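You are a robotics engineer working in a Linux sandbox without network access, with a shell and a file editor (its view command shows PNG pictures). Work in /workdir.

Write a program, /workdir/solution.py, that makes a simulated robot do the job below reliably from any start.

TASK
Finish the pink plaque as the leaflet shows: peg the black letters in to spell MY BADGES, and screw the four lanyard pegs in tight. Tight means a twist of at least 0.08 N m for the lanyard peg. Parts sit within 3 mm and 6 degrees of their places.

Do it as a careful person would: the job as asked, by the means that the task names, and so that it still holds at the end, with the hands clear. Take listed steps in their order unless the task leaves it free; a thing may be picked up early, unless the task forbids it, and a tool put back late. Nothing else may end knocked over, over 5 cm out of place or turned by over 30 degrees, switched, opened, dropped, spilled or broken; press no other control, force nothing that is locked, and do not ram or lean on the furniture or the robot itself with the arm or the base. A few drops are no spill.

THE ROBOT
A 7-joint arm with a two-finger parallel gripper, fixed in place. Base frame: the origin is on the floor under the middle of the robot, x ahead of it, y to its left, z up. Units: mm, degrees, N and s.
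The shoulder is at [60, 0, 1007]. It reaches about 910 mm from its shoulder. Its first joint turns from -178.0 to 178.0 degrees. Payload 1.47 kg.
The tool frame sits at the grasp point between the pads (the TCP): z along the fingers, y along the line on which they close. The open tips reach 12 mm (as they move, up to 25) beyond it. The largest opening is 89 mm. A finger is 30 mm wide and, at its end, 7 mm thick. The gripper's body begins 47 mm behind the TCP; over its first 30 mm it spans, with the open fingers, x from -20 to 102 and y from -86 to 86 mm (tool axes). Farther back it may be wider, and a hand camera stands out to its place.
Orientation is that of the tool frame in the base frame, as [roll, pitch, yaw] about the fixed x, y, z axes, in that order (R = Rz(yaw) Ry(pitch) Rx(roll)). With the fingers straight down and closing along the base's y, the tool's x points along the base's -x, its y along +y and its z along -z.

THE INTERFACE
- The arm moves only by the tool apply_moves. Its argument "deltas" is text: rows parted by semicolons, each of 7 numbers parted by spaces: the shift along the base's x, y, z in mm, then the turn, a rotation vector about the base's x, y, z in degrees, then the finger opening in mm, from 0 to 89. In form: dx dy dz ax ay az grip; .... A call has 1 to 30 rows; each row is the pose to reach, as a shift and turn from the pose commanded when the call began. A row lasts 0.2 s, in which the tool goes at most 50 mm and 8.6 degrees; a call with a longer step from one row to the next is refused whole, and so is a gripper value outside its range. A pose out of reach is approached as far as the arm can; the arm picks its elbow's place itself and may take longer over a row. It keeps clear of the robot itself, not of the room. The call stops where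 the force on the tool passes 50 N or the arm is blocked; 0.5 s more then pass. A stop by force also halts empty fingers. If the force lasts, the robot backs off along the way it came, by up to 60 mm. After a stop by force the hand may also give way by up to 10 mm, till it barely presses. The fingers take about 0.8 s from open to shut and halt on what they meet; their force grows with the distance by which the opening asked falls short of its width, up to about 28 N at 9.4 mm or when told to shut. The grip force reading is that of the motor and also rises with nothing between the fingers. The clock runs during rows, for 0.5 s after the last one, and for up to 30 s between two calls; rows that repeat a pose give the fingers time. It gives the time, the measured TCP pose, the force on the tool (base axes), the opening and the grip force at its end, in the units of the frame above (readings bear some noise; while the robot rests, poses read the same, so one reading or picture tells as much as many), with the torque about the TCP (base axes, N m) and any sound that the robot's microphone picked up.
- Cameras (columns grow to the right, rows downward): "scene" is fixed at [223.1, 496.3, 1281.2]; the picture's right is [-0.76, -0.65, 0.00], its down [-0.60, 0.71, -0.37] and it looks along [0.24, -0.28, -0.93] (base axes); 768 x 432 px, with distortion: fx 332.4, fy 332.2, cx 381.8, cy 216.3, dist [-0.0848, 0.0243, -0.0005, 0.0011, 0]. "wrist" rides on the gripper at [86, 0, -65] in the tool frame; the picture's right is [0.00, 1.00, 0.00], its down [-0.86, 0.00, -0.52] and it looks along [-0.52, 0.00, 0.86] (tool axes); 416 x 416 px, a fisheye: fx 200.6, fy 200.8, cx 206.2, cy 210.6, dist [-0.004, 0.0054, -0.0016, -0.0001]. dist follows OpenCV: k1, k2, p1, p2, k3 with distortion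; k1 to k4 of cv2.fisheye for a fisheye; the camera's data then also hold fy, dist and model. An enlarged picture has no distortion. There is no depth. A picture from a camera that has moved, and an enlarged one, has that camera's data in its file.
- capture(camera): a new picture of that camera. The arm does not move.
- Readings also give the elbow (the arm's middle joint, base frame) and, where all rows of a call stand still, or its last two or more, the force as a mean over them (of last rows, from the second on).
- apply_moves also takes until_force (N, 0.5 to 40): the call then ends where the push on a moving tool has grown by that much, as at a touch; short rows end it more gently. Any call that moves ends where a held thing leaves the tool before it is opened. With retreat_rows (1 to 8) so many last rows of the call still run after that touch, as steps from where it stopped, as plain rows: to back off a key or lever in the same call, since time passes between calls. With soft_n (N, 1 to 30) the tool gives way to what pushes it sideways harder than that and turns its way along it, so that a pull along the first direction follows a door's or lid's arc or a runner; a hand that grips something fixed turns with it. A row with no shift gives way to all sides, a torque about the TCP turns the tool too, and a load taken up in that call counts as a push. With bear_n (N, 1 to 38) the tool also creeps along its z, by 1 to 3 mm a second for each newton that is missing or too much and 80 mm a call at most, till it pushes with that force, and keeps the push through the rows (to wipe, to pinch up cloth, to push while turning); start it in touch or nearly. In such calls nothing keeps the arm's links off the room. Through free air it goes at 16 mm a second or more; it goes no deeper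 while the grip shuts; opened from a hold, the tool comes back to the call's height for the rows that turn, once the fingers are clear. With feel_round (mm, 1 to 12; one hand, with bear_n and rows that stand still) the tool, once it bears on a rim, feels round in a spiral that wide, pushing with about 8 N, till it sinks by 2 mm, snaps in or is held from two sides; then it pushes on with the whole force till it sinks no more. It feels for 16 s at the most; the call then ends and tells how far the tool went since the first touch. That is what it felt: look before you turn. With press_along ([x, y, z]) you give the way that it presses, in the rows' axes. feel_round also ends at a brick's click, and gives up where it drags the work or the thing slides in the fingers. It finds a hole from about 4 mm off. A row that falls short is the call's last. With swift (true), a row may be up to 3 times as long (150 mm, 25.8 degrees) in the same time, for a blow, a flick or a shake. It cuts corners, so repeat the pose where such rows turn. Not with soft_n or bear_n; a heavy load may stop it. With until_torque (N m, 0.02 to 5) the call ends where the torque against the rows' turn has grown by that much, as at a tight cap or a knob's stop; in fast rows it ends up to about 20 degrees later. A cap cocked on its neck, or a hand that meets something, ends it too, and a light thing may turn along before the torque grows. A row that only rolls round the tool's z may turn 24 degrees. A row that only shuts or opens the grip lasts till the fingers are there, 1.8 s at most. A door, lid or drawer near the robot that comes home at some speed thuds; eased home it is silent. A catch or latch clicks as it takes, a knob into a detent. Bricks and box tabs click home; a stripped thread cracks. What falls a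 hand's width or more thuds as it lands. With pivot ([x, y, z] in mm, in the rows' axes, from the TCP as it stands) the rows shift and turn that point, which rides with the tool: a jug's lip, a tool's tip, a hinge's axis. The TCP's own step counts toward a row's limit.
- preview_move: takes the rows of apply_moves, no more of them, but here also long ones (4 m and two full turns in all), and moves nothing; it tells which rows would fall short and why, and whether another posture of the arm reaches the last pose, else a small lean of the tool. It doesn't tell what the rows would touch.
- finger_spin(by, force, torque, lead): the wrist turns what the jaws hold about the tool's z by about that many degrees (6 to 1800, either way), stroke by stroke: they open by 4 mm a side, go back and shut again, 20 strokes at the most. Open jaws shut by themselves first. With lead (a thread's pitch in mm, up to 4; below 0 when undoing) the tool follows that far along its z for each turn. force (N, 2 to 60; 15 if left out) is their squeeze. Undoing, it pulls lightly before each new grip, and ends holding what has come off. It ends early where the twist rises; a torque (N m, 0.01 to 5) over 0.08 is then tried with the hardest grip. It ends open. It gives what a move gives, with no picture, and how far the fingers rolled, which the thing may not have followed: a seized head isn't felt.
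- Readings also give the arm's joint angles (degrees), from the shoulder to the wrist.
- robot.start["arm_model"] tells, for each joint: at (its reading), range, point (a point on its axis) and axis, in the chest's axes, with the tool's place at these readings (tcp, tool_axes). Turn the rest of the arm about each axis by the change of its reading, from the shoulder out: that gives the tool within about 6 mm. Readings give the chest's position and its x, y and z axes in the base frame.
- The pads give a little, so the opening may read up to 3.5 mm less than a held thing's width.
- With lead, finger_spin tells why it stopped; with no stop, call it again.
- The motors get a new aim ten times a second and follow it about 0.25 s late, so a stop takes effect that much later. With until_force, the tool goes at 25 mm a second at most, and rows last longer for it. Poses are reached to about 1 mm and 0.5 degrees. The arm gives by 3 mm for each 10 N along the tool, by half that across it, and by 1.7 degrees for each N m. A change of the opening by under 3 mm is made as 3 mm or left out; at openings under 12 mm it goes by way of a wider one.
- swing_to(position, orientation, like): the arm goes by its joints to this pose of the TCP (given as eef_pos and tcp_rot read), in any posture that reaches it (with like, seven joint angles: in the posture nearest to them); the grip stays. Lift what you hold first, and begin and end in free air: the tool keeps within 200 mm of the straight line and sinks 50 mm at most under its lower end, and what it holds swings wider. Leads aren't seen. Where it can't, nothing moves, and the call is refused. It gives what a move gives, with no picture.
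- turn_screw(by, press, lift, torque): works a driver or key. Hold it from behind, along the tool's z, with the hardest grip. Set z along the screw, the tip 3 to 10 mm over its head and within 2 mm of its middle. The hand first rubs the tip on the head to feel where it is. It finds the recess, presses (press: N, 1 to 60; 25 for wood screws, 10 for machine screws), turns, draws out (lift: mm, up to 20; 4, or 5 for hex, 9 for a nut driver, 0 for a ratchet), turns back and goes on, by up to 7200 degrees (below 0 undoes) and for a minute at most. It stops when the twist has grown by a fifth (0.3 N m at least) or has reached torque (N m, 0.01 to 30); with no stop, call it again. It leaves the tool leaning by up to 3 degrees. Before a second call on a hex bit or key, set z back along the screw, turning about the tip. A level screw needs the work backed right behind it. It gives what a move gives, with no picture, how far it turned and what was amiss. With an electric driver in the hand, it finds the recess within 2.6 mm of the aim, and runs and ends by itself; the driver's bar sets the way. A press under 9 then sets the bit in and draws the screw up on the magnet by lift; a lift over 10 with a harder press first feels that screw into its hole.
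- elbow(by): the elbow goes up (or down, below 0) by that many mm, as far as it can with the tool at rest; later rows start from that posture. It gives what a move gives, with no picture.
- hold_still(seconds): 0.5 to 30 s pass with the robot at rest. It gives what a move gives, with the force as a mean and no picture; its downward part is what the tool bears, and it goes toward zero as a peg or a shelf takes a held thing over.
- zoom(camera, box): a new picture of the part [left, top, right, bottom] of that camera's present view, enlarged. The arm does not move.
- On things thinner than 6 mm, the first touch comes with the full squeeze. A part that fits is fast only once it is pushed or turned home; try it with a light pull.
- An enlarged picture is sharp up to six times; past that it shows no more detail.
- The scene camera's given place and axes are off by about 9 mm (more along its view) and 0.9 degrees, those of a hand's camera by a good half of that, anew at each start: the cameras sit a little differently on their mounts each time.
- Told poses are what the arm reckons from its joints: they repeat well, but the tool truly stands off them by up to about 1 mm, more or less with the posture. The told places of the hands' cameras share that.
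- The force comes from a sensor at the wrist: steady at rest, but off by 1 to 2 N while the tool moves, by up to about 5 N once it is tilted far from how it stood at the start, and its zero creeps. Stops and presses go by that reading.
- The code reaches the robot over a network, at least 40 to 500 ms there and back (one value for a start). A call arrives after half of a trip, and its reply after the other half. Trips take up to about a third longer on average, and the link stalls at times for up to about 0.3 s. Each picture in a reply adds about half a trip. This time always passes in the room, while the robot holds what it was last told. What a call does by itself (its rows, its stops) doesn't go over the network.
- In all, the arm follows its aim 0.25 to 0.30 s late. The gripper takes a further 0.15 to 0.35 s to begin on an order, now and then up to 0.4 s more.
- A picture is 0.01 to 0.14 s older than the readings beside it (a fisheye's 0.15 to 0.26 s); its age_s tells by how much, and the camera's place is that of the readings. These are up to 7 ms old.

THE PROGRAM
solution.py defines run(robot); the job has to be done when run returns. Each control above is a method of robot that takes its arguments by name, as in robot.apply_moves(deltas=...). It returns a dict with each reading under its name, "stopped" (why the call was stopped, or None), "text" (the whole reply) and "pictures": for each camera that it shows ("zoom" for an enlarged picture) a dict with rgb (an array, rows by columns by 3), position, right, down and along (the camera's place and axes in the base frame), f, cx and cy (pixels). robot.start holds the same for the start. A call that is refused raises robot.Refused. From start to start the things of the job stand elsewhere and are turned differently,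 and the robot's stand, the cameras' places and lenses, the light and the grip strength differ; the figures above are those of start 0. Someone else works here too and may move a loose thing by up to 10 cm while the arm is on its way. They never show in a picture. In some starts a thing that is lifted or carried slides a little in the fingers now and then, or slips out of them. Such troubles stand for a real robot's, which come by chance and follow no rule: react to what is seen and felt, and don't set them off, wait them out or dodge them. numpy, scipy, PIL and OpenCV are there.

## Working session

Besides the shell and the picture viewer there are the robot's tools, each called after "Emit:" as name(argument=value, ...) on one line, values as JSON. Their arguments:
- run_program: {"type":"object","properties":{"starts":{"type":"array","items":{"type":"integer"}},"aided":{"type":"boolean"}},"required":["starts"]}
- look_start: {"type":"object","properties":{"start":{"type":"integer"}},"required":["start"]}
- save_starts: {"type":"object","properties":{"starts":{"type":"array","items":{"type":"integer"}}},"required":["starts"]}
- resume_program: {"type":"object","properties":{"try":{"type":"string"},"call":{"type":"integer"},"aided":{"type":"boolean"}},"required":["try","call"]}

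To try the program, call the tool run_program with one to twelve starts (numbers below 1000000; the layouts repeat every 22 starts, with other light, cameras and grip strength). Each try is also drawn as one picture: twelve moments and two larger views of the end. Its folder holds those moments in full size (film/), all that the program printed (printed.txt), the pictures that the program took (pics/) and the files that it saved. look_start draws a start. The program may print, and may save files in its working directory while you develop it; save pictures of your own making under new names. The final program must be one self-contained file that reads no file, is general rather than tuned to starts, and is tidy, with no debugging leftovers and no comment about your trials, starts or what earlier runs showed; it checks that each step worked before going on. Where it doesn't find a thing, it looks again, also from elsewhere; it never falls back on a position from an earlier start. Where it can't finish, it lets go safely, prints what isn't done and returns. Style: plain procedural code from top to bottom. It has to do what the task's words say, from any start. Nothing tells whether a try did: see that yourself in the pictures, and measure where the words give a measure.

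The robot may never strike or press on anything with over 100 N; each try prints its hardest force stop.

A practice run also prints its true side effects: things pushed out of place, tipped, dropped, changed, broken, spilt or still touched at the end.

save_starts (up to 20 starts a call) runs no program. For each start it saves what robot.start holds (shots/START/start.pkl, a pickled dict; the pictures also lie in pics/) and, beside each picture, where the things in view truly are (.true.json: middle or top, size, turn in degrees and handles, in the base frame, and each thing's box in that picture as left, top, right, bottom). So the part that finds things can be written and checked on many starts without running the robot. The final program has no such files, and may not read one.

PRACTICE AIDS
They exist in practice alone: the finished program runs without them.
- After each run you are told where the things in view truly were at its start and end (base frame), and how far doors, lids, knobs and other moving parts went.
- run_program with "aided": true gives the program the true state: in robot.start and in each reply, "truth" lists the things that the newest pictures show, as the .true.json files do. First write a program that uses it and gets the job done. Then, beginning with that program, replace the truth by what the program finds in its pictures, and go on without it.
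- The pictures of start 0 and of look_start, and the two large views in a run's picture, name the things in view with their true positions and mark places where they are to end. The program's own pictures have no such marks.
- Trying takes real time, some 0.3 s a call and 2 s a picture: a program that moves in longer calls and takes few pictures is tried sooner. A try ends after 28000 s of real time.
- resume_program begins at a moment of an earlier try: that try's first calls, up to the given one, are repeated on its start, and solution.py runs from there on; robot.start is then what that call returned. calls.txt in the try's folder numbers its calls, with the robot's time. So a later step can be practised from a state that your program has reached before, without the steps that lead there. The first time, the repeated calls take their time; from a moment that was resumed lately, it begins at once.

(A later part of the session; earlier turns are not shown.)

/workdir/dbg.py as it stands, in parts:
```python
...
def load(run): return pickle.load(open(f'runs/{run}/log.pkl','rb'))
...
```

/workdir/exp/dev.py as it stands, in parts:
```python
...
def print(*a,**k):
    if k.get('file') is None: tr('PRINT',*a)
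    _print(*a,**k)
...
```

```bash
cd /workdir && cat src/i_job.py
```

```text
# ---------------------------------------------------------------- handling a part


def widest_gap(room, tool, width, gaps):
    return next((gap for gap in gaps if fits(room, tool, np.float64(width), gap)), None)


def inspect(S, move):
    """Brings the open hand over the part and looks at it from two heights; tells whether it is turned as was thought."""
    part, room = move.part, chart(S)
    tool = compose(part.pose, move.grasp)
    set_grip(S, 89)
    travel(S, shifted(tool, 100 * unit(way_in(tool[0]) - tool[0][:, 2])), room)
    far = look(S, middle_of(part), 95)
    refresh(S, [part], [far])
    if not is_known(S, part):
        raise Setback("it is not where it was")
    find_parts(S, [far], keep=part)
    tool = compose(part.pose, move.grasp)
    if norm(turn_of(tool[0] @ S.R.T)) > 25:
        return False
    stops = [shifted(tool, height * way_in(tool[0])) for height in range(35, 101, 10)]
    stop = next((stop for stop in stops if hand_room(room, stop, np.float64(89)) > 6), stops[-1])
    if not glide(S, stop[1], stop[0], until_force=6):
        raise Setback("the hand met something")
    near = look(S, middle_of(part), 45)
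    refresh(S, [part], [far, near])
    if not is_known(S, part) or fit_shape(part.shape, part.pose, [near], (1,), others=all_but(S.parts, part))[1] < 0.3:
        S.parts = all_but(S.parts, part)
        raise Setback("it is not where it was")
    return norm(turn_of(part.pose[0] @ move.grasp[0] @ S.R.T)) < 25


def carry_inward(S, room):
    """Takes the load straight away from the bench's edge, over which it could roll if it slipped."""
    across = to_local(S.bench, to_world(compose((S.R, S.p), S.in_hand), S.load.shape.middle))[1]
    line = S.p + np.outer(np.arange(0, max(-across - PLAQUE_SIZE[1] / 2, 1), 10), S.bench[0][:, 1])
    tools = np.tile(S.R, (len(line), 1, 1)), line
    line[:, 2] -= min(travel_room(S, room, tools).min(), 0)
    reached = np.cumprod(joints_for(tools)[1] < 1.05).sum()
    if reached > 1:
        glide(S, line[0], settle=0)
        glide(S, line[reached - 1], settle=0)


def pick_up(S, move):
    """Grips the part and lifts it clear; tells whether the grasp still fitted what was seen from near."""
    part, room = move.part, chart(S, move.part)
    tools = [shifted(compose(part.pose, move.grasp), rise * UP) for rise in (0, 0.7, 1.4)]
    gaps = [widest_gap(room, tool, move.width, (6.5, 5, PICK_GAP, 2.7)) for tool in tools]
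    (R, p), gap = max(zip(tools, gaps), key=lambda choice: choice[1] or 0)
    if gap is None or joints_for((R, p))[1] > 1.15:
        return False
    S.grip = min(move.width + 2 * gap, 89)
    glide(S, p + 25 * way_in(R), R, settle=4)
    if not glide(S, p, R, step=3, until_force=5):
        if norm(S.p - p) > 3:
            raise Setback("the hand met something")
        glide(S, S.p + 0.6 * UP)
    set_grip(S, 0)
    if not move.width - 7 < S.width < move.width + 4:
        raise Setback("the grip missed")
    S.parts, S.origin, part.seat = all_but(S.parts, part), part.pose, None
    S.load, S.load_width, S.in_hand = part, S.width, compose(invert((S.R, S.p)), part.pose)
    if not glide(S, S.p + 14 * way_in(R), step=5, settle=0, until_force=10):
        raise Setback("it is caught")
    glide(S, S.p + 20 * way_in(R), settle=0)
    if part.shape.name == PEG:
        carry_inward(S, room)
    return True


def measure_load(S):
    """Finds how the part sits in the fingers; it may have slid or swung."""
    view = look(S, to_world(compose((S.R, S.p), S.in_hand), S.load.shape.middle), 44)

    def fit(in_hand, reaches=REACHES):
        return fit_shape(S.load.shape, compose(view.tool, in_hand), [view], reaches, others=S.parts, stiff=0.15)

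    # A shining wall shows a second edge, so the narrow search is trusted more than the wide one.
    narrow, wide = fit(S.in_hand, REACHES[4:]), fit(S.in_hand)
    pose, share = wide if wide[1] > narrow[1] + 0.05 else narrow
    pads, to_beat = fingertip(S.width) * UP, share + 0.15
    for swung, slid in zip(*combinations((0, -12, 12, -24, 24), (0, 6))):
        if share > 0.72:
            break
        R = turn([0, swung, 0])
        other = fit(compose((R, pads - R @ pads + slid * UP), S.in_hand))
        if other[1] > max(share, to_beat):
            pose, share = other
    if share < 0.4:
        # Against a dark background little of the outline shows: enough to bear out a place, but not to find one.
        pose, share = narrow
    if share < 0.25:
        raise Setback("its place in the fingers cannot be made out")
    S.in_hand = compose(invert(view.tool), pose)


def let_go(S):
    room, part, S.load = chart(S), S.load, None
    gap = widest_gap(room, (S.R, S.p + 1.5 * UP), S.width, (6.5, 5, 3.5)) or RELEASE_GAP
    part.pose = compose((S.R, S.p), S.in_hand)
    S.parts.append(part)
    set_grip(S, S.width + 1 + 2 * gap)
    glide(S, S.p + 45 * way_in(S.R), step=10)


def lay_down(S, pose):
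    """Lowers the load to about this pose, till it touches, and lets it go."""
    R, p = compose(pose, invert(S.in_hand))
    travel(S, (R, p + 25 * UP), chart(S))
    glide(S, p - 12 * UP, step=3, until_force=3)
    let_go(S)


def push_clear(S, part):
    """Slides a part that no grasp fits to an open place on the bench, or else the strip a little way off it."""
    middle, room = middle_of(part), chart(S)
    aim(S, room, middle, middle + S.bench[0] @ (0, -30, 230))
    slide = plan_push(S, part, look(S, middle, 170))
    push = slide or plan_widening(S, part)
    if push is None:
        raise Setback("no grasp was found")
    (R, p), way = push
    set_grip(S, 0)
    travel(S, (R, p + 35 * UP), room)
    if not glide(S, p, R, step=3, until_force=4):
        raise Setback("the hand met something")
    glide(S, p + way, step=5, until_force=4 if slide else 12)
    went = (S.p - p) * LEVEL
    glide(S, S.p - 3 * unit(way))
    glide(S, S.p + 50 * UP)
    if slide:
        part.pose = shifted(part.pose, went)
        survey_round(S, middle_of(part), part)
    else:
        survey_bench(S)


def tool_for_seat(S, seat):
    """The tool pose that holds the load upright in its seat."""
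    R = S.plaque[0]
    if S.load.shape.name == PEG:
        R = S.R @ S.in_hand[0]
        R = turn(turn_onto(R[:, 2], UP)) @ R
    return compose((R, to_world(S.plaque, seat)), invert(S.in_hand))


def touch_down(S, seat, offset):
    """Lowers the load over its seat till it touches; returns how far it then stands above the seat."""
    R, p = tool_for_seat(S, seat)
    for _ in range(4):
        glide(S, p + offset + 11.5 * UP, R)
        if norm((S.p - p - offset) * LEVEL) < 0.2 and norm(turn_of(R @ S.R.T)) < 0.4:
            break
    for force in (2.5, 4):
        glide(S, S.p * LEVEL + (p - 2.5) * UP, step=2, until_force=force)
        if S.p[2] - p[2] < 1:
            break
    return S.p[2] - p[2]


def insert(S, move, seat):
    """Puts the dowels or the stud of the load into the plaque and lets go."""
    room, peg = chart(S), S.load.shape.name == PEG
    travel(S, shifted(compose(move.target, invert(S.in_hand)), 35 * UP), room)
    measure_load(S)
    matched, stray = track_plaque(S, look(S, to_world(S.plaque, seat), 110), 1)
    if stray > matched + 1:
        raise Setback("the plaque has moved")
    face, ring = None, about_z(np.arange(0, 360, 60))[:, :, 0] * (1.2 if peg else 0.8)
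    for tries, offset in enumerate([STILL, *ring, *(2 * ring)]):
        hover = shifted(tool_for_seat(S, seat), 13 * UP)
        if hand_room(room, hover, np.float64(S.width)) < -1 or joints_for(hover)[1] > 1.2:
            raise Setback("it sits badly in the fingers")
        if norm(turn_of(hover[0] @ S.R.T)) > 20:
            travel(S, hover, room)
        if peg and face is None:
            # The stud sinks under 3 mm into an insert, so the face beside it is felt first.
            face = touch_down(S, seat, -9 * S.plaque[0][:, 1])
            glide(S, S.p + 4 * UP, settle=0)
        glide(S, hover[1], hover[0])
        measure_load(S)
        if touch_down(S, seat, offset) < (face - (1.8 if tries < 7 else 1.3) if peg else 4.5):
            return let_go(S)
        glide(S, S.p + 5 * UP, settle=0)
    raise Setback("it would not go into its holes")


def check_letter(S, part, seat):
    """Looks whether the letter lies flat in its seat, and presses it home if it stands proud."""
    for _ in range(3):
        set_grip(S, 89)
        track_plaque(S, look(S, to_world(S.plaque, seat), 110), 2)
        refresh(S, [part], [look(S, middle_of(part), 50)])
        assign_seats(S)
        if part.seat is None or not is_known(S, part):
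            raise Setback("it did not stay in its holes")
        _, height, angle = seat_error(S, part, seat)
        if height < 1.8 and angle < 3:
            return
        p = dowel_places(part).mean(0) * LEVEL + (S.plaque[1][2] + THICK + fingertip(0)) * UP
        set_grip(S, 0)
        R = turn(turn_onto(S.R[:, 2], -UP)) @ S.R
        R = R if joints_for((R, p))[1] < 1 else S.R
        glide(S, p + 25 * UP, R)
        glide(S, p - 2 * UP, step=3, until_force=7)
        glide(S, S.p + 35 * UP)
    raise Setback("it stands proud of the plaque")


def screw_in(S, part, seat):
    """Takes the peg that stands in an insert from above and turns it till it is tight."""
    room, spins = chart(S, part), np.arange(155, -166, -10)
    grip = (25 + fingertip(26)) * UP
    p = to_world(S.plaque, seat) + grip
    free = hand_room(room, (hand_axes(p + 0 * spins[:, None], -UP + 0 * spins[:, None], spins), p), np.float64(42)) > 0
    # Short strokes keep the camera from swinging into the leaflet.
    stroke = 1000 if free.all() else max(10 * np.argmin(free) - 25, 40)
    set_grip(S, 60)
    travel(S, (hand_axes(p, -UP, 120.0), p + 45 * UP), chart(S))
    view = look(S, middle_of(part), 42)
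    refresh(S, [part], [view])
    assign_seats(S)
    if part.seat is None or not is_known(S, part):
        raise Setback("it did not stay in its insert")
    height = UNSCREWED if seat_error(S, part, seat)[1] > 4 else max(seat_error(S, part, seat)[1], 0)
    foot = onto_plane(view, project(view, part.pose[1][None]), S.plaque[1][2] + height)[0]
    p = foot - height * part.pose[0][:, 2] * LEVEL + grip
    S.grip = 42
    for _ in range(2):
        glide(S, p + 20 * UP, hand_axes(p, -UP, 120.0))
    if not glide(S, p, step=3, until_force=5):
        raise Setback("the hand met something")
    rolled, tight = 0, False
    for _ in range(2400 // stroke + 1):
        reply = note(S, S.robot.finger_spin(by=int(stroke), torque=TIGHT, lead=PITCH))
        S.grip, rolled, tight = S.width, rolled + reply["fingers rolled"], "twist" in (reply["stopped"] or "")
        if tight or rolled > 1900:
            break
    set_grip(S, 50)
    glide(S, S.p + 40 * UP)
    part.pose = shifted(part.pose, -min(rolled / 360 * PITCH, height) * UP)
    refresh(S, [part], [look(S, middle_of(part), 42)])
    if not tight or not is_known(S, part) or seat_error(S, part, seat)[1] > 2:
        raise Setback("it did not screw down")
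    move_plaque(S, shifted(S.plaque, (part.pose[1] - to_world(S.plaque, seat)) * LEVEL))
    part.pose = part.pose[0], to_world(S.plaque, seat)


# ---------------------------------------------------------------- the job

MOST_SETBACKS = 9  # for one part


def seated(S, job):
    return next((part for part in S.parts if part.seat == job), None)


def loose_parts(S, name):
    return [part for part in S.parts if part.shape.name == name and part.seat is None]


def choose_move(S, name, seat):
    """The best move for any loose part of that name, or None; one that lies on the plaque comes first."""
    if not loose_parts(S, name):
        survey_bench(S)
    if not loose_parts(S, name):
        raise Setback(f"the {name} was not found")
    moves = [move for move in (plan(S, part, seat) for part in loose_parts(S, name)) if move is not None]
    return min(moves, default=None, key=lambda move: (not over_plaque(S, middle_of(move.part), 0), not move.final, move.cost))


def shun(S, move):
    """Makes grasps like one that failed less likely to be chosen."""
    R = GRASPS[move.part.shape.name].tool[0]
    alike = (angle_between(R[:, :, 1], move.grasp[0][:, 1]) < 12) & (angle_between(R[:, :, 2], move.grasp[0][:, 2]) < 12)
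    S.shunned[move.part.shape.name] = S.shunned.get(move.part.shape.name, 0) + alike


def attempt(step, S, *arguments):
    """Runs a step; tells whether it went without a setback."""
    try:
        step(S, *arguments)
    except (Setback, S.robot.Refused) as trouble:
        print(f"Setback in {step.__name__}: {trouble}.")
        return False
    return True


def put_back(S, pose):
    glide(S, S.p + 15 * UP)
    lay_down(S, pose)


def free_hand(S):
    """Puts down what is still held, where it came from or else below the hand, and takes the hand up."""
    if S.load is not None:
        attempt(put_back, S, S.origin)
    if S.load is not None:
        attempt(put_back, S, compose((S.R, S.p - 60 * UP), S.in_hand))
    if S.load is not None:
        let_go(S)
    if S.grip < S.width - 3:
        set_grip(S, S.width + 8)
    if S.p[2] < S.table + 100:
        glide(S, S.p + 50 * way_in(S.R))


def seat_part(S, job):
    """Brings a part to its seat, by way of other places if need be, and makes it fast there."""
    name, seat = JOBS[job]
    for _ in range(8):
        if seated(S, job) is not None:
            S.move = None
            return (screw_in if name == PEG else check_letter)(S, seated(S, job), seat)
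        look_at_seat(S, seat)
        S.move = move = choose_move(S, name, seat)
        if move is None:
            push_clear(S, loose_parts(S, name)[S.surveys % len(loose_parts(S, name))])
            continue
        if not (inspect(S, move) and pick_up(S, move)):
            continue
        if move.final:
            insert(S, move, seat)
            move.part.seat = job
        else:
            lay_down(S, move.target)
            survey_round(S, middle_of(move.part), move.part)
    raise Setback(f"the {name} does not get to its seat")


def do_job(S, job):
    """Seats one part; after each setback it looks round and tries again. Tells whether it worked."""
    for _ in range(min(6, MOST_SETBACKS - S.setbacks[job])):
        S.move = None
        if attempt(seat_part, S, job):
            return True
        S.setbacks[job] += 1
        place = S.p
        attempt(free_hand, S)
        if S.move is not None:
            shun(S, S.move)
        if S.setbacks[job] % 3:
            attempt(survey_round, S, place, S.move and S.move.part)
        else:
            attempt(survey_bench, S)
    return False


def is_home(S, job):
    part = seated(S, job)
    return part is not None and np.all(np.array(seat_error(S, part, JOBS[job][1])) < (2.5, 2.5, 5))


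def finish(S, jobs):
    """Works till a look along the plaque shows these jobs done, or for three rounds."""
    for _ in range(3):
        if S.done.issuperset(jobs):
            return
        S.done |= {job for job in jobs if job not in S.done and do_job(S, job)}
        attempt(survey_plaque, S)
        S.done = {job for job in S.done if is_home(S, job)}


def get_bearings(S):
    find_plaque(S)
    measure_camera(S)
    survey_bench(S)


def withdraw(S):
    free_hand(S)
    aim(S, chart(S), S.plaque[1], on_bench(S, 0, -160, 350))


def run(robot):
    S = SimpleNamespace(robot=robot, grip=89.0, mount=np.zeros(6), table=BENCH_HEIGHT, plaque=None, bench=None,
                        leaflet=None, racks={}, parts=[], clutter=[], surveys=0,
                        move=None, load=None, origin=None, shunned={}, setbacks=[0] * len(JOBS), done=set())
    note(S, robot.start)
    if any(attempt(get_bearings, S) for _ in range(3)):
        finish(S, range(len(SEATS)))
        finish(S, range(len(JOBS)))
        attempt(withdraw, S)
    missing = [name for job, (name, _) in enumerate(JOBS) if job not in S.done]
    print("Not done: " + ", ".join(missing) if missing else "All letters are in and all pegs are tight.")
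```

```bash
cd /workdir && sed -n 528,545p runs/027_start194/calls.txt | cut -c1-300; python3 - <<'E'
import pickle
L=pickle.load(open('runs/027_start194/log.pkl','rb'))
print(type(L),len(L))
for i in range(528,542):
    e=L[i]
    print(i,str(e)[:500])
E
cat src/d_arm.py
```

```text
528 789.0 s swing_to
529 790.3 s apply_moves
530 790.5 s zoom
531 799.1 s apply_moves
532 799.3 s zoom
533 801.3 s apply_moves
534 804.2 s apply_moves
535 806.4 s apply_moves
536 807.7 s apply_moves
537 808.8 s apply_moves
538 809.9 s apply_moves
539 811.4 s swing_to
540 812.9 s swing_to
541 814.4 s swing_to
542 816.0 s swing_to
543 817.4 s apply_moves
544 817.6 s zoom
545 818.0 s zoom
<class 'tuple'> 2
# ---------------------------------------------------------------- moving the arm


def posture(p, z):
    """The arm with its elbow straight up, for the TCP at p and the fingers along z.

    Returns the first six joint angles, the tool's x with the last joint at 0, and the strain:
    0 for an easy pose and over 1 for one that is out of reach or awkward."""
    flange = p - HAND_LENGTH * z - SHOULDER
    x = forearm = unit(unit(flange * LEVEL) - 0.6 * UP)
    for _ in range(10):
        x, before = unit(forearm - dot(forearm, z)[..., None] * z), x
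        wrist = flange - WRIST_OFFSET * x
        out, span, line = unit(wrist * LEVEL), np.clip(norm(wrist), 100, 648.8), angle_between(UP, wrist)
        upper = line - np.degrees(np.arccos((UPPER_ARM ** 2 + span ** 2 - FOREARM ** 2) / (2 * UPPER_ARM * span)))
        lower = line + np.degrees(np.arccos((FOREARM ** 2 + span ** 2 - UPPER_ARM ** 2) / (2 * FOREARM * span)))
        slope = np.radians(lower + 12.75)[..., None]
        forearm = out * np.sin(slope) + UP * np.cos(slope)
    roll = angle_about(forearm, np.cross(UP, out), np.cross(forearm, z))
    bend = angle_between(forearm, z)
    q = np.stack([heading(out), upper - 10.16, 0 * upper, lower - upper + 22.91, roll, bend], -1)
    strain = np.maximum.reduce([(span - 612) / 28, (300 - span) / 60, (200 - norm(wrist * LEVEL)) / 70, (38 - bend) / 16,
                                (bend - 95) / 25, (abs(roll) - 85) / 30, (abs(heading(out)) - 92) / 14,
                                (BENCH_HEIGHT + 160 - SHOULDER[2] - wrist[..., 2]) / 30, 50 * norm(x - before), 0 * span])
    return q, x, strain


def hand_axes(p, z, spin):
    """The tool's orientation with the last joint at spin."""
    x = posture(p, z)[1]
    x = x * np.cos(np.radians(spin))[..., None] + np.cross(z, x) * np.sin(np.radians(spin))[..., None]
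    return np.stack([x, np.cross(z, x), z], -1)


def joints_for(tool):
    """The seven joint angles and the strain for a tool pose."""
    R, p = tool
    q, x, strain = posture(p, R[..., 2])
    spin = angle_about(R[..., 2], x, R[..., 0])
    return np.concatenate([q, spin[..., None]], -1), np.maximum(strain, (abs(spin) - 145) / 18)


def outward(p):
    return unit((p - SHOULDER) * LEVEL)


def note(S, reply):
    S.reply, S.width, S.force = reply, float(reply["width"]), np.array(reply["ft_force"], float)
    S.p = np.array(reply["eef_pos"], float)
    S.R = Rotation.from_euler("xyz", reply["tcp_rot"], degrees=True).as_matrix()
    if S.load is not None and S.width < S.load_width - 6:
        S.load = None
        raise Setback("it slipped out of the fingers")
    return reply


def send(S, rows, **options):
    """Runs rows of (shift, turn) with the present grip."""
    text = ";".join(" ".join(f"{v:.3f}" for v in (*shift, *spin, S.grip)) for shift, spin in rows)
    return note(S, S.robot.apply_moves(deltas=text, **options))


def rest(S, rows=2):
    return send(S, rows * [(STILL, STILL)])


def set_grip(S, opening):
    S.grip = float(np.clip(opening, 0, 89))
    return rest(S, 4)


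def glide(S, p, R=None, step=25.0, settle=2, **options):
    """A short straight move; tells whether it ran to its end."""
    shift, spin = p - S.p, STILL if R is None else turn_of(R @ S.R.T)
    n = int(np.clip(np.ceil(max(norm(shift) / step, norm(spin) / 6)), 1, 30 - settle))
    rows = [(shift * min(k / n, 1), spin * min(k / n, 1)) for k in range(1, n + settle + 1)]
    return not send(S, rows, **options)["stopped"]


def swing(S, p, z, spin):
    """A move by the joints, to p or to as near it as the arm gets."""
    places = p - np.arange(0, 200, 8)[:, None] * outward(p)
    q, _, strain = posture(places, z + 0 * places)
    k = np.argmax(strain < 1.15) if strain.min() < 1.15 else 0
    angles = Rotation.from_matrix(hand_axes(places[k], z, spin)).as_euler("xyz", degrees=True)
    try:
        note(S, S.robot.swing_to(position=places[k].tolist(), orientation=angles.tolist(), like=[*q[k].tolist(), spin]))
    except S.robot.Refused:
        raise Setback("the arm found no way")
    if norm(S.p - places[k]) > 15:
        raise Setback("the arm was stopped on its way")


def present_spin(S):
    """The last joint's angle once the elbow is straight up."""
    reading = S.reply["joint angles"][6]
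    return np.clip(reading + wrap(joints_for((S.R, S.p))[0][6] - reading), -165, 165)


def travel(S, tool, room):
    """Goes to a tool pose along a line that is raised just enough to clear the things."""
    R, p = tool
    tilts, spins = turn_onto(-UP, np.array([S.R[:, 2], R[:, 2]])), (present_spin(S), joints_for(tool)[0][6])
    legs = int(np.ceil(max(norm((p - S.p) * LEVEL) / 140, norm(tilts[1] - tilts[0]) / 18, 1)))
    s = np.linspace(0, 1, 12 * legs + 1)
    places, spin = S.p + s[:, None] * (p - S.p), spins[0] + s * (spins[1] - spins[0])
    z = turn(tilts[0] + s[:, None] * (tilts[1] - tilts[0])) @ -UP
    safe = places[:, 2] - travel_room(S, room, (hand_axes(places, z, spin), places))
    places[:, 2] = np.maximum(places[:, 2], safe.max())
    if places[0, 2] > S.p[2] + 4:
        glide(S, places[0], settle=0)
    for k in range(12, len(s), 12):
        swing(S, places[k], z[k], float(spin[k]))
    if not glide(S, p, R, **({"until_force": 8} if S.p[2] > p[2] + 8 else {})):
        raise Setback("the hand met something on its way down")


def aim(S, room, target, eye, spins=range(-150, 151, 15), leans=(0, 12, 24, 36), pitches=(0, 11, 22)):
    """Brings the camera to eye, or as near as the arm gets, with the target well in view."""
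    bearing = heading(outward(eye))
    eye = SHOULDER + about_z(np.clip(bearing, -96, 96) - bearing) @ (eye - SHOULDER)
    back, lean, spin, pitch = combinations(range(0, 301, 20), leans, spins, pitches)
    eyes = eye - back[:, None] * outward(eye)
    z = outward(eye) * np.sin(np.radians(lean))[:, None] - UP * np.cos(np.radians(lean))[:, None]
    p = eyes
    for _ in range(3):
        R = hand_axes(p, z, spin) @ turn(np.outer(pitch, [0, 1, 0]))
        p = eyes - R @ CAMERA_AT
    d = ((target - eyes)[:, None] @ R)[:, 0]
    along, across = np.degrees(np.arctan2(-d[:, 0], d[:, 2])), np.degrees(np.arcsin(unit(d)[:, 1]))
    cost = (back / 10 + lean / 8 + abs(spin - present_spin(S)) / 80
            + abs(along - 24) / 6 + np.maximum(abs(across) - 8, 0) / 4)
    strain = joints_for((R, p))[1]
    good = np.argsort(np.where(strain < 0.9, cost + strain, np.inf))[:min(300, (strain < 0.9).sum())]
    good = good[travel_room(S, room, (R[good], p[good])) > 0]
    if not len(good):
        raise Setback("there is no place to look from")
    travel(S, (R[good[0]], p[good[0]]), room)

Traceback (most recent call last):
  File "<stdin>", line 5, in <module>
IndexError: tuple index out of range
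```

```bash
cd /workdir && cat exp/dev.py | head -70; python3 - <<'E'
import pickle
L=pickle.load(open('runs/027_start194/log.pkl','rb'))
print([ (type(x),len(x)) for x in L])
E
```

```text
# ---- dev wrappers
import pickle, time, faulthandler, sys, traceback
faulthandler.dump_traceback_later(12000, exit=True, file=open('watchdog.txt','w'))
LOG=[]; T0=time.time(); TR=open('trace.txt','w',buffering=1); ST=open('stops.txt','w',buffering=1); G=globals(); CUR={}
def tr(*a):
    S=CUR.get('S'); print(f"[{S.reply['clock']:.0f}s #{len(LOG)} c{CUR.get('n',0)}]" if S else '',*a,file=TR)
def r1(v,n=1): return np.round(np.array(v,float),n).tolist()
_print=print
def wrapfn(name,before=None,after=None):
    f=G[name]
    def g(*a,**k):
        x=before(*a,**k) if before else None
        r=f(*a,**k)
        if after: after(r,x,*a,**k)
        return r
    g.__name__=name; G[name]=g
def _look(v,x,S,target,radius): LOG.append(dict(rgb=v.rgb.astype(np.uint8),f=v.f,centre=v.centre,tool=v.tool,opening=S.width,target=target,tag=sys._getframe(2).f_code.co_name,mount=S.mount.copy(),plaque=S.plaque,fits=[]))
wrapfn('look',None,_look)
def _note(S,reply): CUR['S']=S; CUR['n']=CUR.get('n',0)+1; S.reply=reply
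def _note2(r,x,S,reply):
    if reply.get('stopped') and ('force' not in reply['stopped'] and 'push' not in reply['stopped']): tr('  stopped:',reply['stopped'])
    elif (reply.get('stopped') and 'as much as was asked' not in reply['stopped']) or norm(S.force)>10:
        key=''.join(c for c in str(reply.get('stopped')) if not c.isdigit()); who=[sys._getframe(k).f_code.co_name for k in range(2,7)]
        print(f"[{reply['clock']:.0f}s]",reply.get('stopped'),r1(S.force),r1(S.p),who,file=ST)
    for l in str(reply.get('text','')).splitlines():
        if any(w in l.lower() for w in ('sound','heard','thud','crack','click','left the','slip')): tr('  SOUND',l[:200])
wrapfn('note',_note,_note2)
def _refit(r,x,S,part,pose,views):
    if LOG: LOG[-1]['fits'].append((part.shape.name,r[0],r[1])); LOG[-1].setdefault('from',pose)
    if sys._getframe(3).f_code.co_name!='survey' or r[1]<0.6: tr('   fit',part.shape.name[0],round(r[1],2),'d',r1(to_world(r[0],part.shape.middle)-to_world(pose,part.shape.middle)),'ang',r1(norm(turn_of(r[0][0]@pose[0].T))))
wrapfn('refit',None,_refit)
def _ml(r,x,S):
    e=LOG[-1]; a,b=compose(e['tool'],x),compose(e['tool'],S.in_hand); sh=S.load.shape; v=make_view(dict(rgb=e['rgb'],right=[1,0,0],down=[0,1,0],along=[0,0,1],f=e['f'],cx=e['centre'][0],cy=e['centre'][1],position=[0,0,0])); v.tool=e['tool']; blind_to_fingers(mount_camera(S,v),S.width)
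    s=fit_shape(sh,b,[v],(0.7,),others=S.parts)[1]; e['fits'].append((sh.name,b,s)); e['from']=a
    tr('   held',sh.name[0],round(s,2),'d',r1(to_world(b,sh.middle)-to_world(a,sh.middle)),'ang',r1(norm(turn_of(b[0]@a[0].T))))
wrapfn('measure_load',lambda S:S.in_hand,_ml)
def _mv(m,x,S,name,seat):
    if m is None: return tr('MOVE',name,'None PUSH')
    R=m.grasp[0]; T=compose(m.part.pose,m.grasp); tr('MOVE',name,'final' if m.final else 'DETOUR','at',r1(middle_of(m.part),0),'tilt',r1(angle_between(m.part.pose[0][:,2],UP),0),'cost',r1(m.cost),'w',r1(m.width),'theta',r1(heading(R[:,1]),0),'pitch',r1(np.degrees(np.arctan2(R[2,0],-R[2,2])),0),'roll',r1(np.degrees(np.arcsin(R[2,1])),0),'q',r1(joints_for(T)[0],0))
wrapfn('choose_move',None,_mv)
wrapfn('pick_up',None,lambda r,x,S,m: tr('  picked',r,'w',S.width,'of',r1(m.width)))
wrapfn('touch_down',None,lambda r,x,S,seat,o: tr('  touch',r1(o),'->',r1(r,2),'F',r1(S.force)))
wrapfn('track_plaque',lambda S,v,d:S.plaque,lambda r,x,S,v,d: tr('   plaque',r1(to_world(S.plaque,to_local(x,v.target))-v.target,2),r1(turn_of(S.plaque[0]@x[0].T)[2],2),'none' if x is S.plaque else '',int(r[0]),int(r[1]),'doubt',d))
wrapfn('check_letter',None,lambda r,x,S,p,seat: tr('  OK',p.shape.name,r1(seat_error(S,p,seat))))
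wrapfn('screw_in',None,lambda r,x,S,p,seat: tr('  OK peg'))
def _sv(r,x,S,st):
    tr('SURVEY',len(st),''.join(sorted(p.shape.name[0]+('*' if p.seat is not None else '') for p in S.parts)),list(S.racks),S.leaflet is not None,r1(S.plaque[1]))
    pickle.dump({k:v for k,v in vars(S).items() if k not in('robot','reply','parts','load','move')}|dict(parts=[(p.shape.name,p.pose,p.seat) for p in S.parts]),open(f'state{S.surveys}.pkl','wb'))
wrapfn('survey',None,_sv)
wrapfn('measure_camera',None,lambda r,x,S: tr('mount',r1(S.mount,2),r1(S.plaque[1])))
def print(*a,**k):
    if k.get('file') is None: tr('PRINT',*a)
    _print(*a,**k)
def _gl(r,x,S,p,*a,**k):
    if not r and sys._getframe(2).f_code.co_name not in ('touch_down','lay_down'): tr('  STOP in',sys._getframe(2).f_code.co_name,'short by',r1(S.p-p),'F',r1(S.force))
wrapfn('glide',None,_gl)
_run=run
def run(robot):
    try: _run(robot)
    except BaseException: tr(traceback.format_exc()); raise
    finally: pickle.dump((LOG,{}),open('log.pkl','wb')); tr('real',round(time.time()-T0),'MB',__import__('resource').getrusage(0).ru_maxrss//1000)
def _sb(r,x,S):
    tr('BENCH',''.join(sorted(p.shape.name[0]+('*' if p.seat is not None else '') for p in S.parts)),list(S.racks),S.leaflet is not None)
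    pickle.dump({k:v for k,v in vars(S).items() if k not in('robot','reply','parts','load','move')}|dict(parts=[(p.shape.name,p.pose,p.seat) for p in S.parts]),open(f'state{S.surveys}.pkl','wb'))
wrapfn('survey_bench',None,_sb)
wrapfn('plan_push',None,lambda r,x,S,part,v: tr('PUSH',r1(middle_of(part)),r and (r1(r[0][1]),r1(r[1]),r1(joints_for(r[0])[0],0))))
wrapfn('feel_height',None,lambda r,x,S,room,spot: tr('felt',r and r1(r,2),'seen',r1(spot[2],2)))
wrapfn('carry_inward',lambda S,room:S.p,lambda r,x,S,room: tr('  inward',r1(to_local(S.bench,x),0),r1(to_local(S.bench,S.p),0)))
[(<class 'list'>, 375), (<class 'dict'>, 0)]
```

```bash
cd /workdir && cat src/h_plan.py
```

```text
# ---------------------------------------------------------------- planning grasps

PICK_GAP, RELEASE_GAP, SPARE_GAP = 3.5, 2.5, 3.0  # between a pad and the part
SPARE_REACH = 12.0  # for a part that sits a little askew in the fingers
CHANNEL = 55.0  # a space between the plaque and the strip that leaves the fingers room


def grasp_axes(closing, pitch):
    """The tool's orientation over a part, closing along a level direction and pitched about it."""
    y = about_z(closing)[:, :, 0]
    z = turn(y * pitch[:, None]) @ -UP
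    return np.stack([np.cross(y, z), y, z], -1)


def pairs(first, second):
    return (grid.ravel() for grid in np.meshgrid(first, second, indexing="ij"))


def grasp_set(*kinds):
    R, tips, width, cost = (np.concatenate(column) for column in zip(*kinds))
    return SimpleNamespace(tool=(R, tips - R[:, :, 2] * fingertip(width)[:, None]), width=width, cost=cost)


def wall_grasps(shape, outer, direction):
    """Grasps from the front and from the back that close in one direction on outer walls which face each other."""
    closing, side, pitch, depth = combinations([direction], range(-30, 31, 3), range(-64, 65, 8), (-1.5, 2.5, 4.5, 6.5))
    R = grasp_axes(closing, pitch)
    across = np.cross(R[:, :, 1], -UP)
    tips = shape.middle * LEVEL + side[:, None] * across + (depth + 15 * abs(np.sin(np.radians(pitch))))[:, None] * UP
    wall = np.column_stack([shape.rim[outer], np.full(len(outer), THICK - 0.7)])
    x, y, z = (R[:, :, k] @ wall.T - dot(R[:, :, k], tips)[:, None] for k in range(3))
    reached = (abs(x) < 17.5 + 9 * abs(np.sin(np.radians(pitch)))[:, None]) & (z < 1)
    firm = (abs(x) < 12.5) & (z < -4) & (abs(R[:, :2, 1] @ shape.normals[outer].T) > 0.92)
    low, high = np.where(reached, y, 99).min(1), np.where(reached, y, -99).max(1)
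    along = across @ (wall - shape.middle).T
    (a0, a1), (b0, b1) = ((np.where(touch, along, 99).min(1), np.where(touch, along, -99).max(1))
                          for touch in (firm & (y < low[:, None] + 0.4), firm & (y > high[:, None] - 0.4)))
    width, skew = high - low, np.maximum(a0 - b1, b0 - a1)
    good = (skew < 0.15 * width) & (a0 <= a1) & (b0 <= b1) & (width > 20)
    off_middle = np.maximum.reduce([np.maximum(a0, b0), -np.minimum(a1, b1), 0 * a0])
    cost = np.maximum(skew, -6) / 4 + off_middle / 12 + (pitch / 25) ** 2 + abs(depth - 2.5) / 4 + abs(side) / 40
    tips += R[:, :, 1] * ((low + high) / 2)[:, None]
    # For a letter at the edge of the arm's reach, the hand may also lean a little across the pads.
    k, roll = pairs(np.flatnonzero(good), (0, -10, 10))
    k, roll = (v[(roll == 0) | (depth[k] == 4.5)] for v in (k, roll))
    lean = abs(np.sin(np.radians(roll)))
    front = (R[k] @ turn(np.outer(roll, [1, 0, 0])), tips[k] - (lean * width[k] / 2)[:, None] * UP,
             width[k] + lean * THICK, cost[k] + abs(roll) / 2)
    return front, (np.diag([1, 1, -1]) @ front[0] * [-1, 1, 1], THICK * UP + front[1] * [1, 1, -1], *front[2:])


def letter_grasps(shape):
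    """Tool poses in the letter's frame."""
    hull = cv2.convexHull(np.float32(shape.rim))[:, 0]
    outer = np.flatnonzero([cv2.pointPolygonTest(hull, tuple(X), True) < 5 for X in shape.rim.tolist()])[::2]
    return grasp_set(*(kind for direction in range(0, 360, 5) for kind in wall_grasps(shape, outer, direction)))


def peg_grasps():
    """Tool poses in the peg's frame: across its head, or else across its foot or end to end."""
    closing, pitch, side, depth = combinations(range(0, 360, 10), range(-110, 111, 5), (-7, 0, 7), (4.5, 7.5))
    R = grasp_axes(closing, pitch)
    head = (R, HEAD * UP + R[:, :, 0] * side[:, None] + R[:, :, 2] * depth[:, None], np.full(len(R), 25.9),
            abs(side) / 14 + (7.5 - depth) / 4 + abs(pitch) / 90)
    closing, pitch, depth = combinations(range(0, 360, 10), range(115, 246, 5), (3.5, 6))
    R = grasp_axes(closing, pitch)
    foot = (R, 1.5 * UP + R[:, :, 2] * depth[:, None], np.full(len(R), 17.9), 7 - depth / 2)
    closing, flip, skew, roll, side = combinations(range(0, 360, 10), (-90, 90), (-24, -12, -6, 0, 6, 12, 24), (-8, 0, 8),
                                                   (-12, -10, -8, -4, 0, 4, 8, 10, 12))
    R = grasp_axes(closing, 0 * flip + 90) @ about_z(flip + skew) @ turn(np.outer(roll, [1, 0, 0]))
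    lengthwise = (R, 17 * UP + R[:, :, 0] * side[:, None] + 5 * R[:, :, 2], np.full(len(R), 50.0),
                  3 + (side / 7) ** 2 + abs(skew) / 12 + abs(roll) / 8)
    return grasp_set(head, foot, lengthwise)


GRASPS = {name: letter_grasps(SHAPES[name]) for name in GLYPHS}
GRASPS[PEG] = peg_grasps()


def way_in(R):
    """The direction from which the hand comes: the steepest one along the pads."""
    y = R[..., 1]
    return unit(UP - y * y[..., 2:])


def fits(room, tool, width, gap):
    """Whether the hand has room to come in with this gap and to shut."""
    before = shifted(tool, 10 * way_in(tool[0]))
    return np.minimum.reduce([hand_room(room, tool, width), hand_room(room, tool, width + 2 * gap),
                              hand_room(room, before, width + 2 * gap)]) > 0


def lean_cost(R):
    lean = angle_between(R[..., 2], -UP)
    return np.where(lean < 68, (lean / 40) ** 2 + (np.maximum(lean - 50, 0) / 6) ** 2, np.inf)


def effort(room, tool, width, gap, cost, enough=150, reach=0.0):
    """Adds to the cost how awkward each tool pose is, and makes it infinite where the pose will not do.

    The poses are tried from the cheapest on, till there are enough good ones."""
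    tips = headroom(room.tight, tool, on_fingers(np.array([(-15, 7, 0), (15, 7, 0.0)]), width + 2 * gap))
    cost, total = np.where(tips > 0, cost + lean_cost(tool[0]), np.inf), np.full(len(cost), np.inf)
    k = np.isfinite(cost)
    farther = shifted(some(tool, k), reach * outward(tool[1][k]))
    strain = np.maximum(*(joints_for(shifted(farther, back * way_in(tool[0][k])))[1] for back in (0, 40)))
    cost[k] += np.where(strain < 1, 2 * strain ** 2, np.inf)
    order = cheapest(cost, len(cost))
    for k in np.array_split(order, len(order) // 200 + 1):
        k = k[fits(room, some(tool, k), width[k], gap)]
        total[k] = cost[k] + 1.5 * ~fits(room, some(tool, k), width[k], gap + SPARE_GAP)
        if np.isfinite(total).sum() >= enough:
            break
    return total


def cheapest(cost, most):
    return np.argsort(cost)[:min(most, np.isfinite(cost).sum())]


def goals(S, part, seat):
    """The poses in which the part is let go at its seat; a peg may be turned any way."""
    if part.shape.name == PEG:
        R = about_z(np.arange(0, 360, 10))
        return compose(S.plaque, (R, np.tile(seat + UNSCREWED * UP, (len(R), 1))))
    return compose(S.plaque, (np.eye(3)[None], seat[None]))


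def plan_move(room, grasps, pose, targets, cost):
    """The best grasp of a part at pose with which it can be let go at one of the targets (all tilted alike), or None."""
    most, lean = min(20000 // len(targets[0]), 4000), lean_cost(targets[0][0] @ grasps.tool[0])
    cost = effort(room, compose(pose, grasps.tool), grasps.width, PICK_GAP, cost + lean, most)
    g, t = pairs(cheapest(cost, most), np.arange(len(targets[0])))
    tools = compose(some(targets, t), some(grasps.tool, g))
    cost = effort(room, tools, grasps.width[g], RELEASE_GAP, cost[g] - lean[g], reach=SPARE_REACH)
    for k in cheapest(cost, 1):
        return SimpleNamespace(index=g[k], grasp=some(grasps.tool, g[k]), width=grasps.width[g[k]],
                               target=some(targets, t[k]), cost=cost[k])
    return None


def laid_poses(S, room, shape, tilt, side=0):
    """Poses in which the part, tipped so, could be laid down for a while on a free place of the plaque or the strip."""
    spots = [to_world(S.plaque, np.array([x, y, 0.0])) for y in (-30, 0, 20) for x in range(-190, 191, 20)]
    holes = [to_world(S.plaque, MARKS)]
    if "strip" in S.racks:
        spots += [to_world(S.racks["strip"][0], np.array([x, 0, 0.0])) for x in range(-240, 241, 20)]
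        holes.append(S.racks["strip"][0][1] + STRIP_HOLES @ S.racks["strip"][0][0][:, :2].T)
    free = []
    for spot in sorted(spots, key=lambda X: abs(norm((X - SHOULDER) * LEVEL) - 520)):
        if room.wide[chart_cells(plan_grid(spot, 30, 6))].max() < spot[2] + 4 and all(norm(spot - X) > 45 for X in free):
            free.append(spot)
    R, height = tipped(shape, tilt, side, np.arange(0, 360, 15))
    spot, k = pairs(np.arange(len(free[:6])), np.arange(len(R)))
    R, t = R[k], np.reshape(free, (-1, 3))[spot] - R[k] @ shape.middle + height * UP
    clear = np.ones(len(t), bool)
    for x, y in DOWELS.get(shape.name, []):
        clear &= cKDTree(np.vstack(holes)[:, :2]).query((R @ (x, y, 0) + t)[:, :2])[0] > 8
    return R[clear], t[clear]


def plan_detour(S, room, part, targets, cost, final_cost):
    """The best move to a place from which the part can then be taken to one of the targets, or None."""
    grasps, laid = GRASPS[part.shape.name], laid_poses(S, room, part.shape, LYING * (part.shape.name == PEG))
    laid = some(laid, norm(compose(laid, (np.eye(3), part.shape.middle))[1] - middle_of(part)) > 20)
    if not len(laid[0]):
        return None
    R = laid[0][0] @ grasps.tool[0]
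    g, t = pairs(np.flatnonzero((R[:, 2, 2] < -0.75) & (abs(R[:, 2, 1]) < 0.1)), np.arange(0, len(targets[0]), 2))
    tools = compose(some(targets, t), some(grasps.tool, g))
    at_seat = effort(room, tools, grasps.width[g], RELEASE_GAP, final_cost[g], 2000, SPARE_REACH)
    good = cheapest(at_seat, 2000)
    good = good[np.unique(g[good], return_index=True)[1]]
    k, t = pairs(good[::len(good) // 150 + 1], np.arange(len(laid[0])))
    onward = effort(room, compose(some(laid, t), some(grasps.tool, g[k])), grasps.width[g[k]], PICK_GAP, at_seat[k], 4000)
    onward = onward.reshape(-1, len(laid[0])).min(0, initial=np.inf)
    for most in (12, 100) * bool(np.isfinite(onward).any()):
        move = plan_move(room, grasps, part.pose, some(laid, cheapest(onward, most)), cost)
        if move is not None:
            return move
    return None


def plan_turn(S, room, part, cost):
    """A move that leaves a tumbled part as nearly upright as can be, or at least out in the open; or None."""
    grasps, peg, now = GRASPS[part.shape.name], part.shape.name == PEG, angle_between(part.pose[0][:, 2], UP)
    tilts = [tilt for tilt in ((LYING, 100, 115) if peg else (0, 35, 72, 90)) if tilt < now - 30]
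    if now > 100 and not over_plaque(S, middle_of(part), -30):
        tilts.append(180 if now > 135 else 115)
    for tilt in tilts:
        moves = []
        for side in [0] if peg or tilt % 180 == 0 else range(0, 360, 30):
            laid = laid_poses(S, room, part.shape, tilt, side)
            if len(laid[0]):
                level = abs(grasps.tool[0][:, :, 1] @ laid[0][0, 2]) < 0.3
                moves.append(plan_move(room, grasps, part.pose, laid, np.where(level, cost, np.inf)))
        if any(moves):
            return min(filter(None, moves), key=lambda move: move.cost)
    return None


def plan(S, part, seat):
    """How to take the part to its seat, or else to a place from which it can be taken there; or None."""
    grasps, targets, room = GRASPS[part.shape.name], goals(S, part, seat), chart(S, part)
    cost = grasps.cost + S.shunned.get(part.shape.name, 0)
    seen = cost
    if part.shape.name == PEG:
        axis = part.pose[0][:, 2]
        if abs(axis[2]) < 0.9:
            across = unit(np.cross(UP, axis))
            part.pose = np.column_stack([np.cross(across, axis), across, axis]), part.pose[1]
        # Seen end on, a peg's head hides its stud from the camera.
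        sight = angle_between(HEAD * UP - compose(grasps.tool, (np.eye(3), CAMERA_AT))[1], -UP)
        seen = np.where(sight > 21, cost + np.maximum(40 - sight, 0) / 12, np.inf)
    direct = plan_move(room, grasps, part.pose, targets, seen)
    move = direct or plan_detour(S, room, part, targets, cost, seen) or plan_turn(S, room, part, cost)
    if move is not None:
        move.part, move.final = part, move is direct
    return move


def plan_push(S, part, view):
    """The tool pose from which the shut fingers can slide the part into the open, and the way to go; or None."""
    room, middle, X = chart(S, part), middle_of(part), to_world(part.pose, part.shape.cloud[::2])
    floor, axis = room.bare[chart_cells(middle)], part.pose[0][:, 2]
    space = cv2.distanceTransform(cv2.dilate(np.uint8(abs(room.bare - floor) < 4), disc(5)), cv2.DIST_L2, 5)
    way, quarter, lean, depth = combinations(range(0, 360, 2), range(0, 360, 90), (0, 15, 30), (12, 18))
    along, shut = about_z(way)[:, :, 0], 0 * way
    R = turn(np.outer(lean, np.cross(outward(middle), UP))) @ grasp_axes(way + quarter, shut)
    tips = on_fingers(TIP_SKIN, shut) @ R.swapaxes(1, 2)
    p = middle - R[:, :, 2] * fingertip(0)
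    p -= along * (dot(tips, along[:, None]).max(1) + dot(p, along) - (X @ along.T).min(0) + 4)[:, None]
    p[:, 2] = np.maximum(floor + 3, X[:, 2].max() - depth) - tips[..., 2].min(1)
    cost, to_beat = lean / 30 + (18 - depth) / 2, space[chart_cells(X)].min() + 2
    if part.shape.name == PEG:
        # A peg that is pushed sideways rolls off.
        cost += 6 * (1 - abs(along @ axis))
    elif abs(axis[2]) < 0.5:
        # A letter on edge is pushed over, onto its back if that can be done.
        facing = along @ unit(axis * LEVEL)
        cost, to_beat = cost + 60 * (1 - abs(facing)) + 25 * (facing > 0), -40
    k, best = np.arange(len(way)), None
    for length in range(0, 201, 5):
        tool, shift = (R[k], p[k] + length * along[k]), max(length - 4, 0) * along[k][:, None]
        clear, strain = space[chart_cells(X + shift)].min(1), joints_for(tool)[1]
        free = [hand_room(room, some(tool, few), 0.0 * few) > 0 for few in np.array_split(np.arange(len(k)), 20)]
        good = (clear > 0) & (strain < 1) & np.concatenate(free)
        good &= over_bench(view, plan_grid(middle * LEVEL + floor * UP, 25, 25).reshape(-1, 3) + shift).all(1)
        k, gain = k[good], (np.minimum(clear, 23) - length / 30 - cost[k] - strain)[good]
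        if not len(k):
            break
        if length >= 20 and gain.max() > to_beat:
            best, to_beat = (some((R, p), k[gain.argmax()]), length * along[k[gain.argmax()]]), gain.max()
    return best


def plan_widening(S, part):
    """Likewise for pushing the strip back from a part that lies in the channel between it and the plaque."""
    if "strip" not in S.racks or not over_plaque(S, middle_of(part), CHANNEL):
        return None
    R, t = S.racks["strip"][0]
    strip = R @ about_z(0 if R[:, 1] @ S.bench[0][:, 1] < 0 else 180), t
    way, (length, breadth, _) = strip[0][:, 1], STRIP_SIZE / 2
    along, closing, pitch = combinations(range(-150, 151, 10), heading(way) + np.array([0, 180]), range(-30, 31, 15))
    x = np.clip(to_local(strip, middle_of(part))[0] + along, 20 - length, length - 20)
    tips = to_world(strip, np.column_stack([x, 0 * x - breadth - 10.5, 15 * abs(np.sin(np.radians(pitch))) - 6]))
    R = grasp_axes(closing, pitch)
    tool = R, tips - R[:, :, 2] * fingertip(0)
    for k in cheapest(effort(chart(S), tool, 0 * x, 0, abs(along) / 50), 1):
        shift = to_local(S.bench, tips[k])[1] + PLAQUE_SIZE[1] / 2 + CHANNEL - 7
        X = to_local(strip, np.vstack([to_world(other.pose, other.shape.cloud) for other in S.parts] + S.clutter))
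        behind = (abs(X[:, 0]) < length + 5) & (breadth < X[:, 1]) & (X[:, 1] < breadth + shift + 10) & (X[:, 2] < -2)
        if 8 < shift < 42 and not behind.any():
            return some(tool, k), shift * way
    return None
```

```bash
cd /workdir && grep -n -E "^[0-9]+ 12[0-3][0-9]\.[0-9] s" runs/027_start194/calls.txt; ls runs/027_start194/pics | sed -n 1,5p; ls runs/027_start194/pics | wc -l; ls runs/027_start194/film; grep -n "c5[34][0-9]\]" runs/027_start194/trace.txt
```

```text
652:652 1205.0 s apply_moves
653:653 1205.2 s zoom
654:654 1207.2 s apply_moves
655:655 1210.1 s apply_moves
656:656 1212.3 s apply_moves
657:657 1213.6 s apply_moves
658:658 1214.7 s apply_moves
659:659 1215.9 s apply_moves
660:660 1217.4 s swing_to
661:661 1219.0 s swing_to
662:662 1221.3 s swing_to
663:663 1222.7 s swing_to
664:664 1224.1 s swing_to
665:665 1225.8 s apply_moves
666:666 1228.1 s apply_moves
667:667 1230.7 s apply_moves
668:668 1232.3 s swing_to
669:669 1233.9 s swing_to
670:670 1235.2 s apply_moves
671:671 1235.6 s zoom
672:672 1237.2 s swing_to
673:673 1238.5 s apply_moves
674:674 1238.8 s zoom
000_scene.json
000_scene.png
000_wrist.json
000_wrist.png
001_zoom.json
756
00_0s.png
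01_69s.png
02_117s.png
03_286s.png
04_441s.png
05_745s.png
06_971s.png
07_1391s.png
08_1760s.png
09_2400s.png
10_2801s.png
11_3159s.png
178:[1215s #127 c531]   inward [357.0, 115.0, 64.0] [357.0, 115.0, 64.0]
179:[1215s #127 c531]   picked True w 25.7 of 25.9
180:[1226s #127 c538] PRINT Setback in seat_part: it slipped out of the fingers.
181:[1228s #127 c539]   SOUND heard: thud, thud, thud
182:[1245s #131 c549] SURVEY 4 A*B*D*E*G*M*S*Y*ll*l* ['strip', 'block'] True [401.0, 386.5, 759.8]
```

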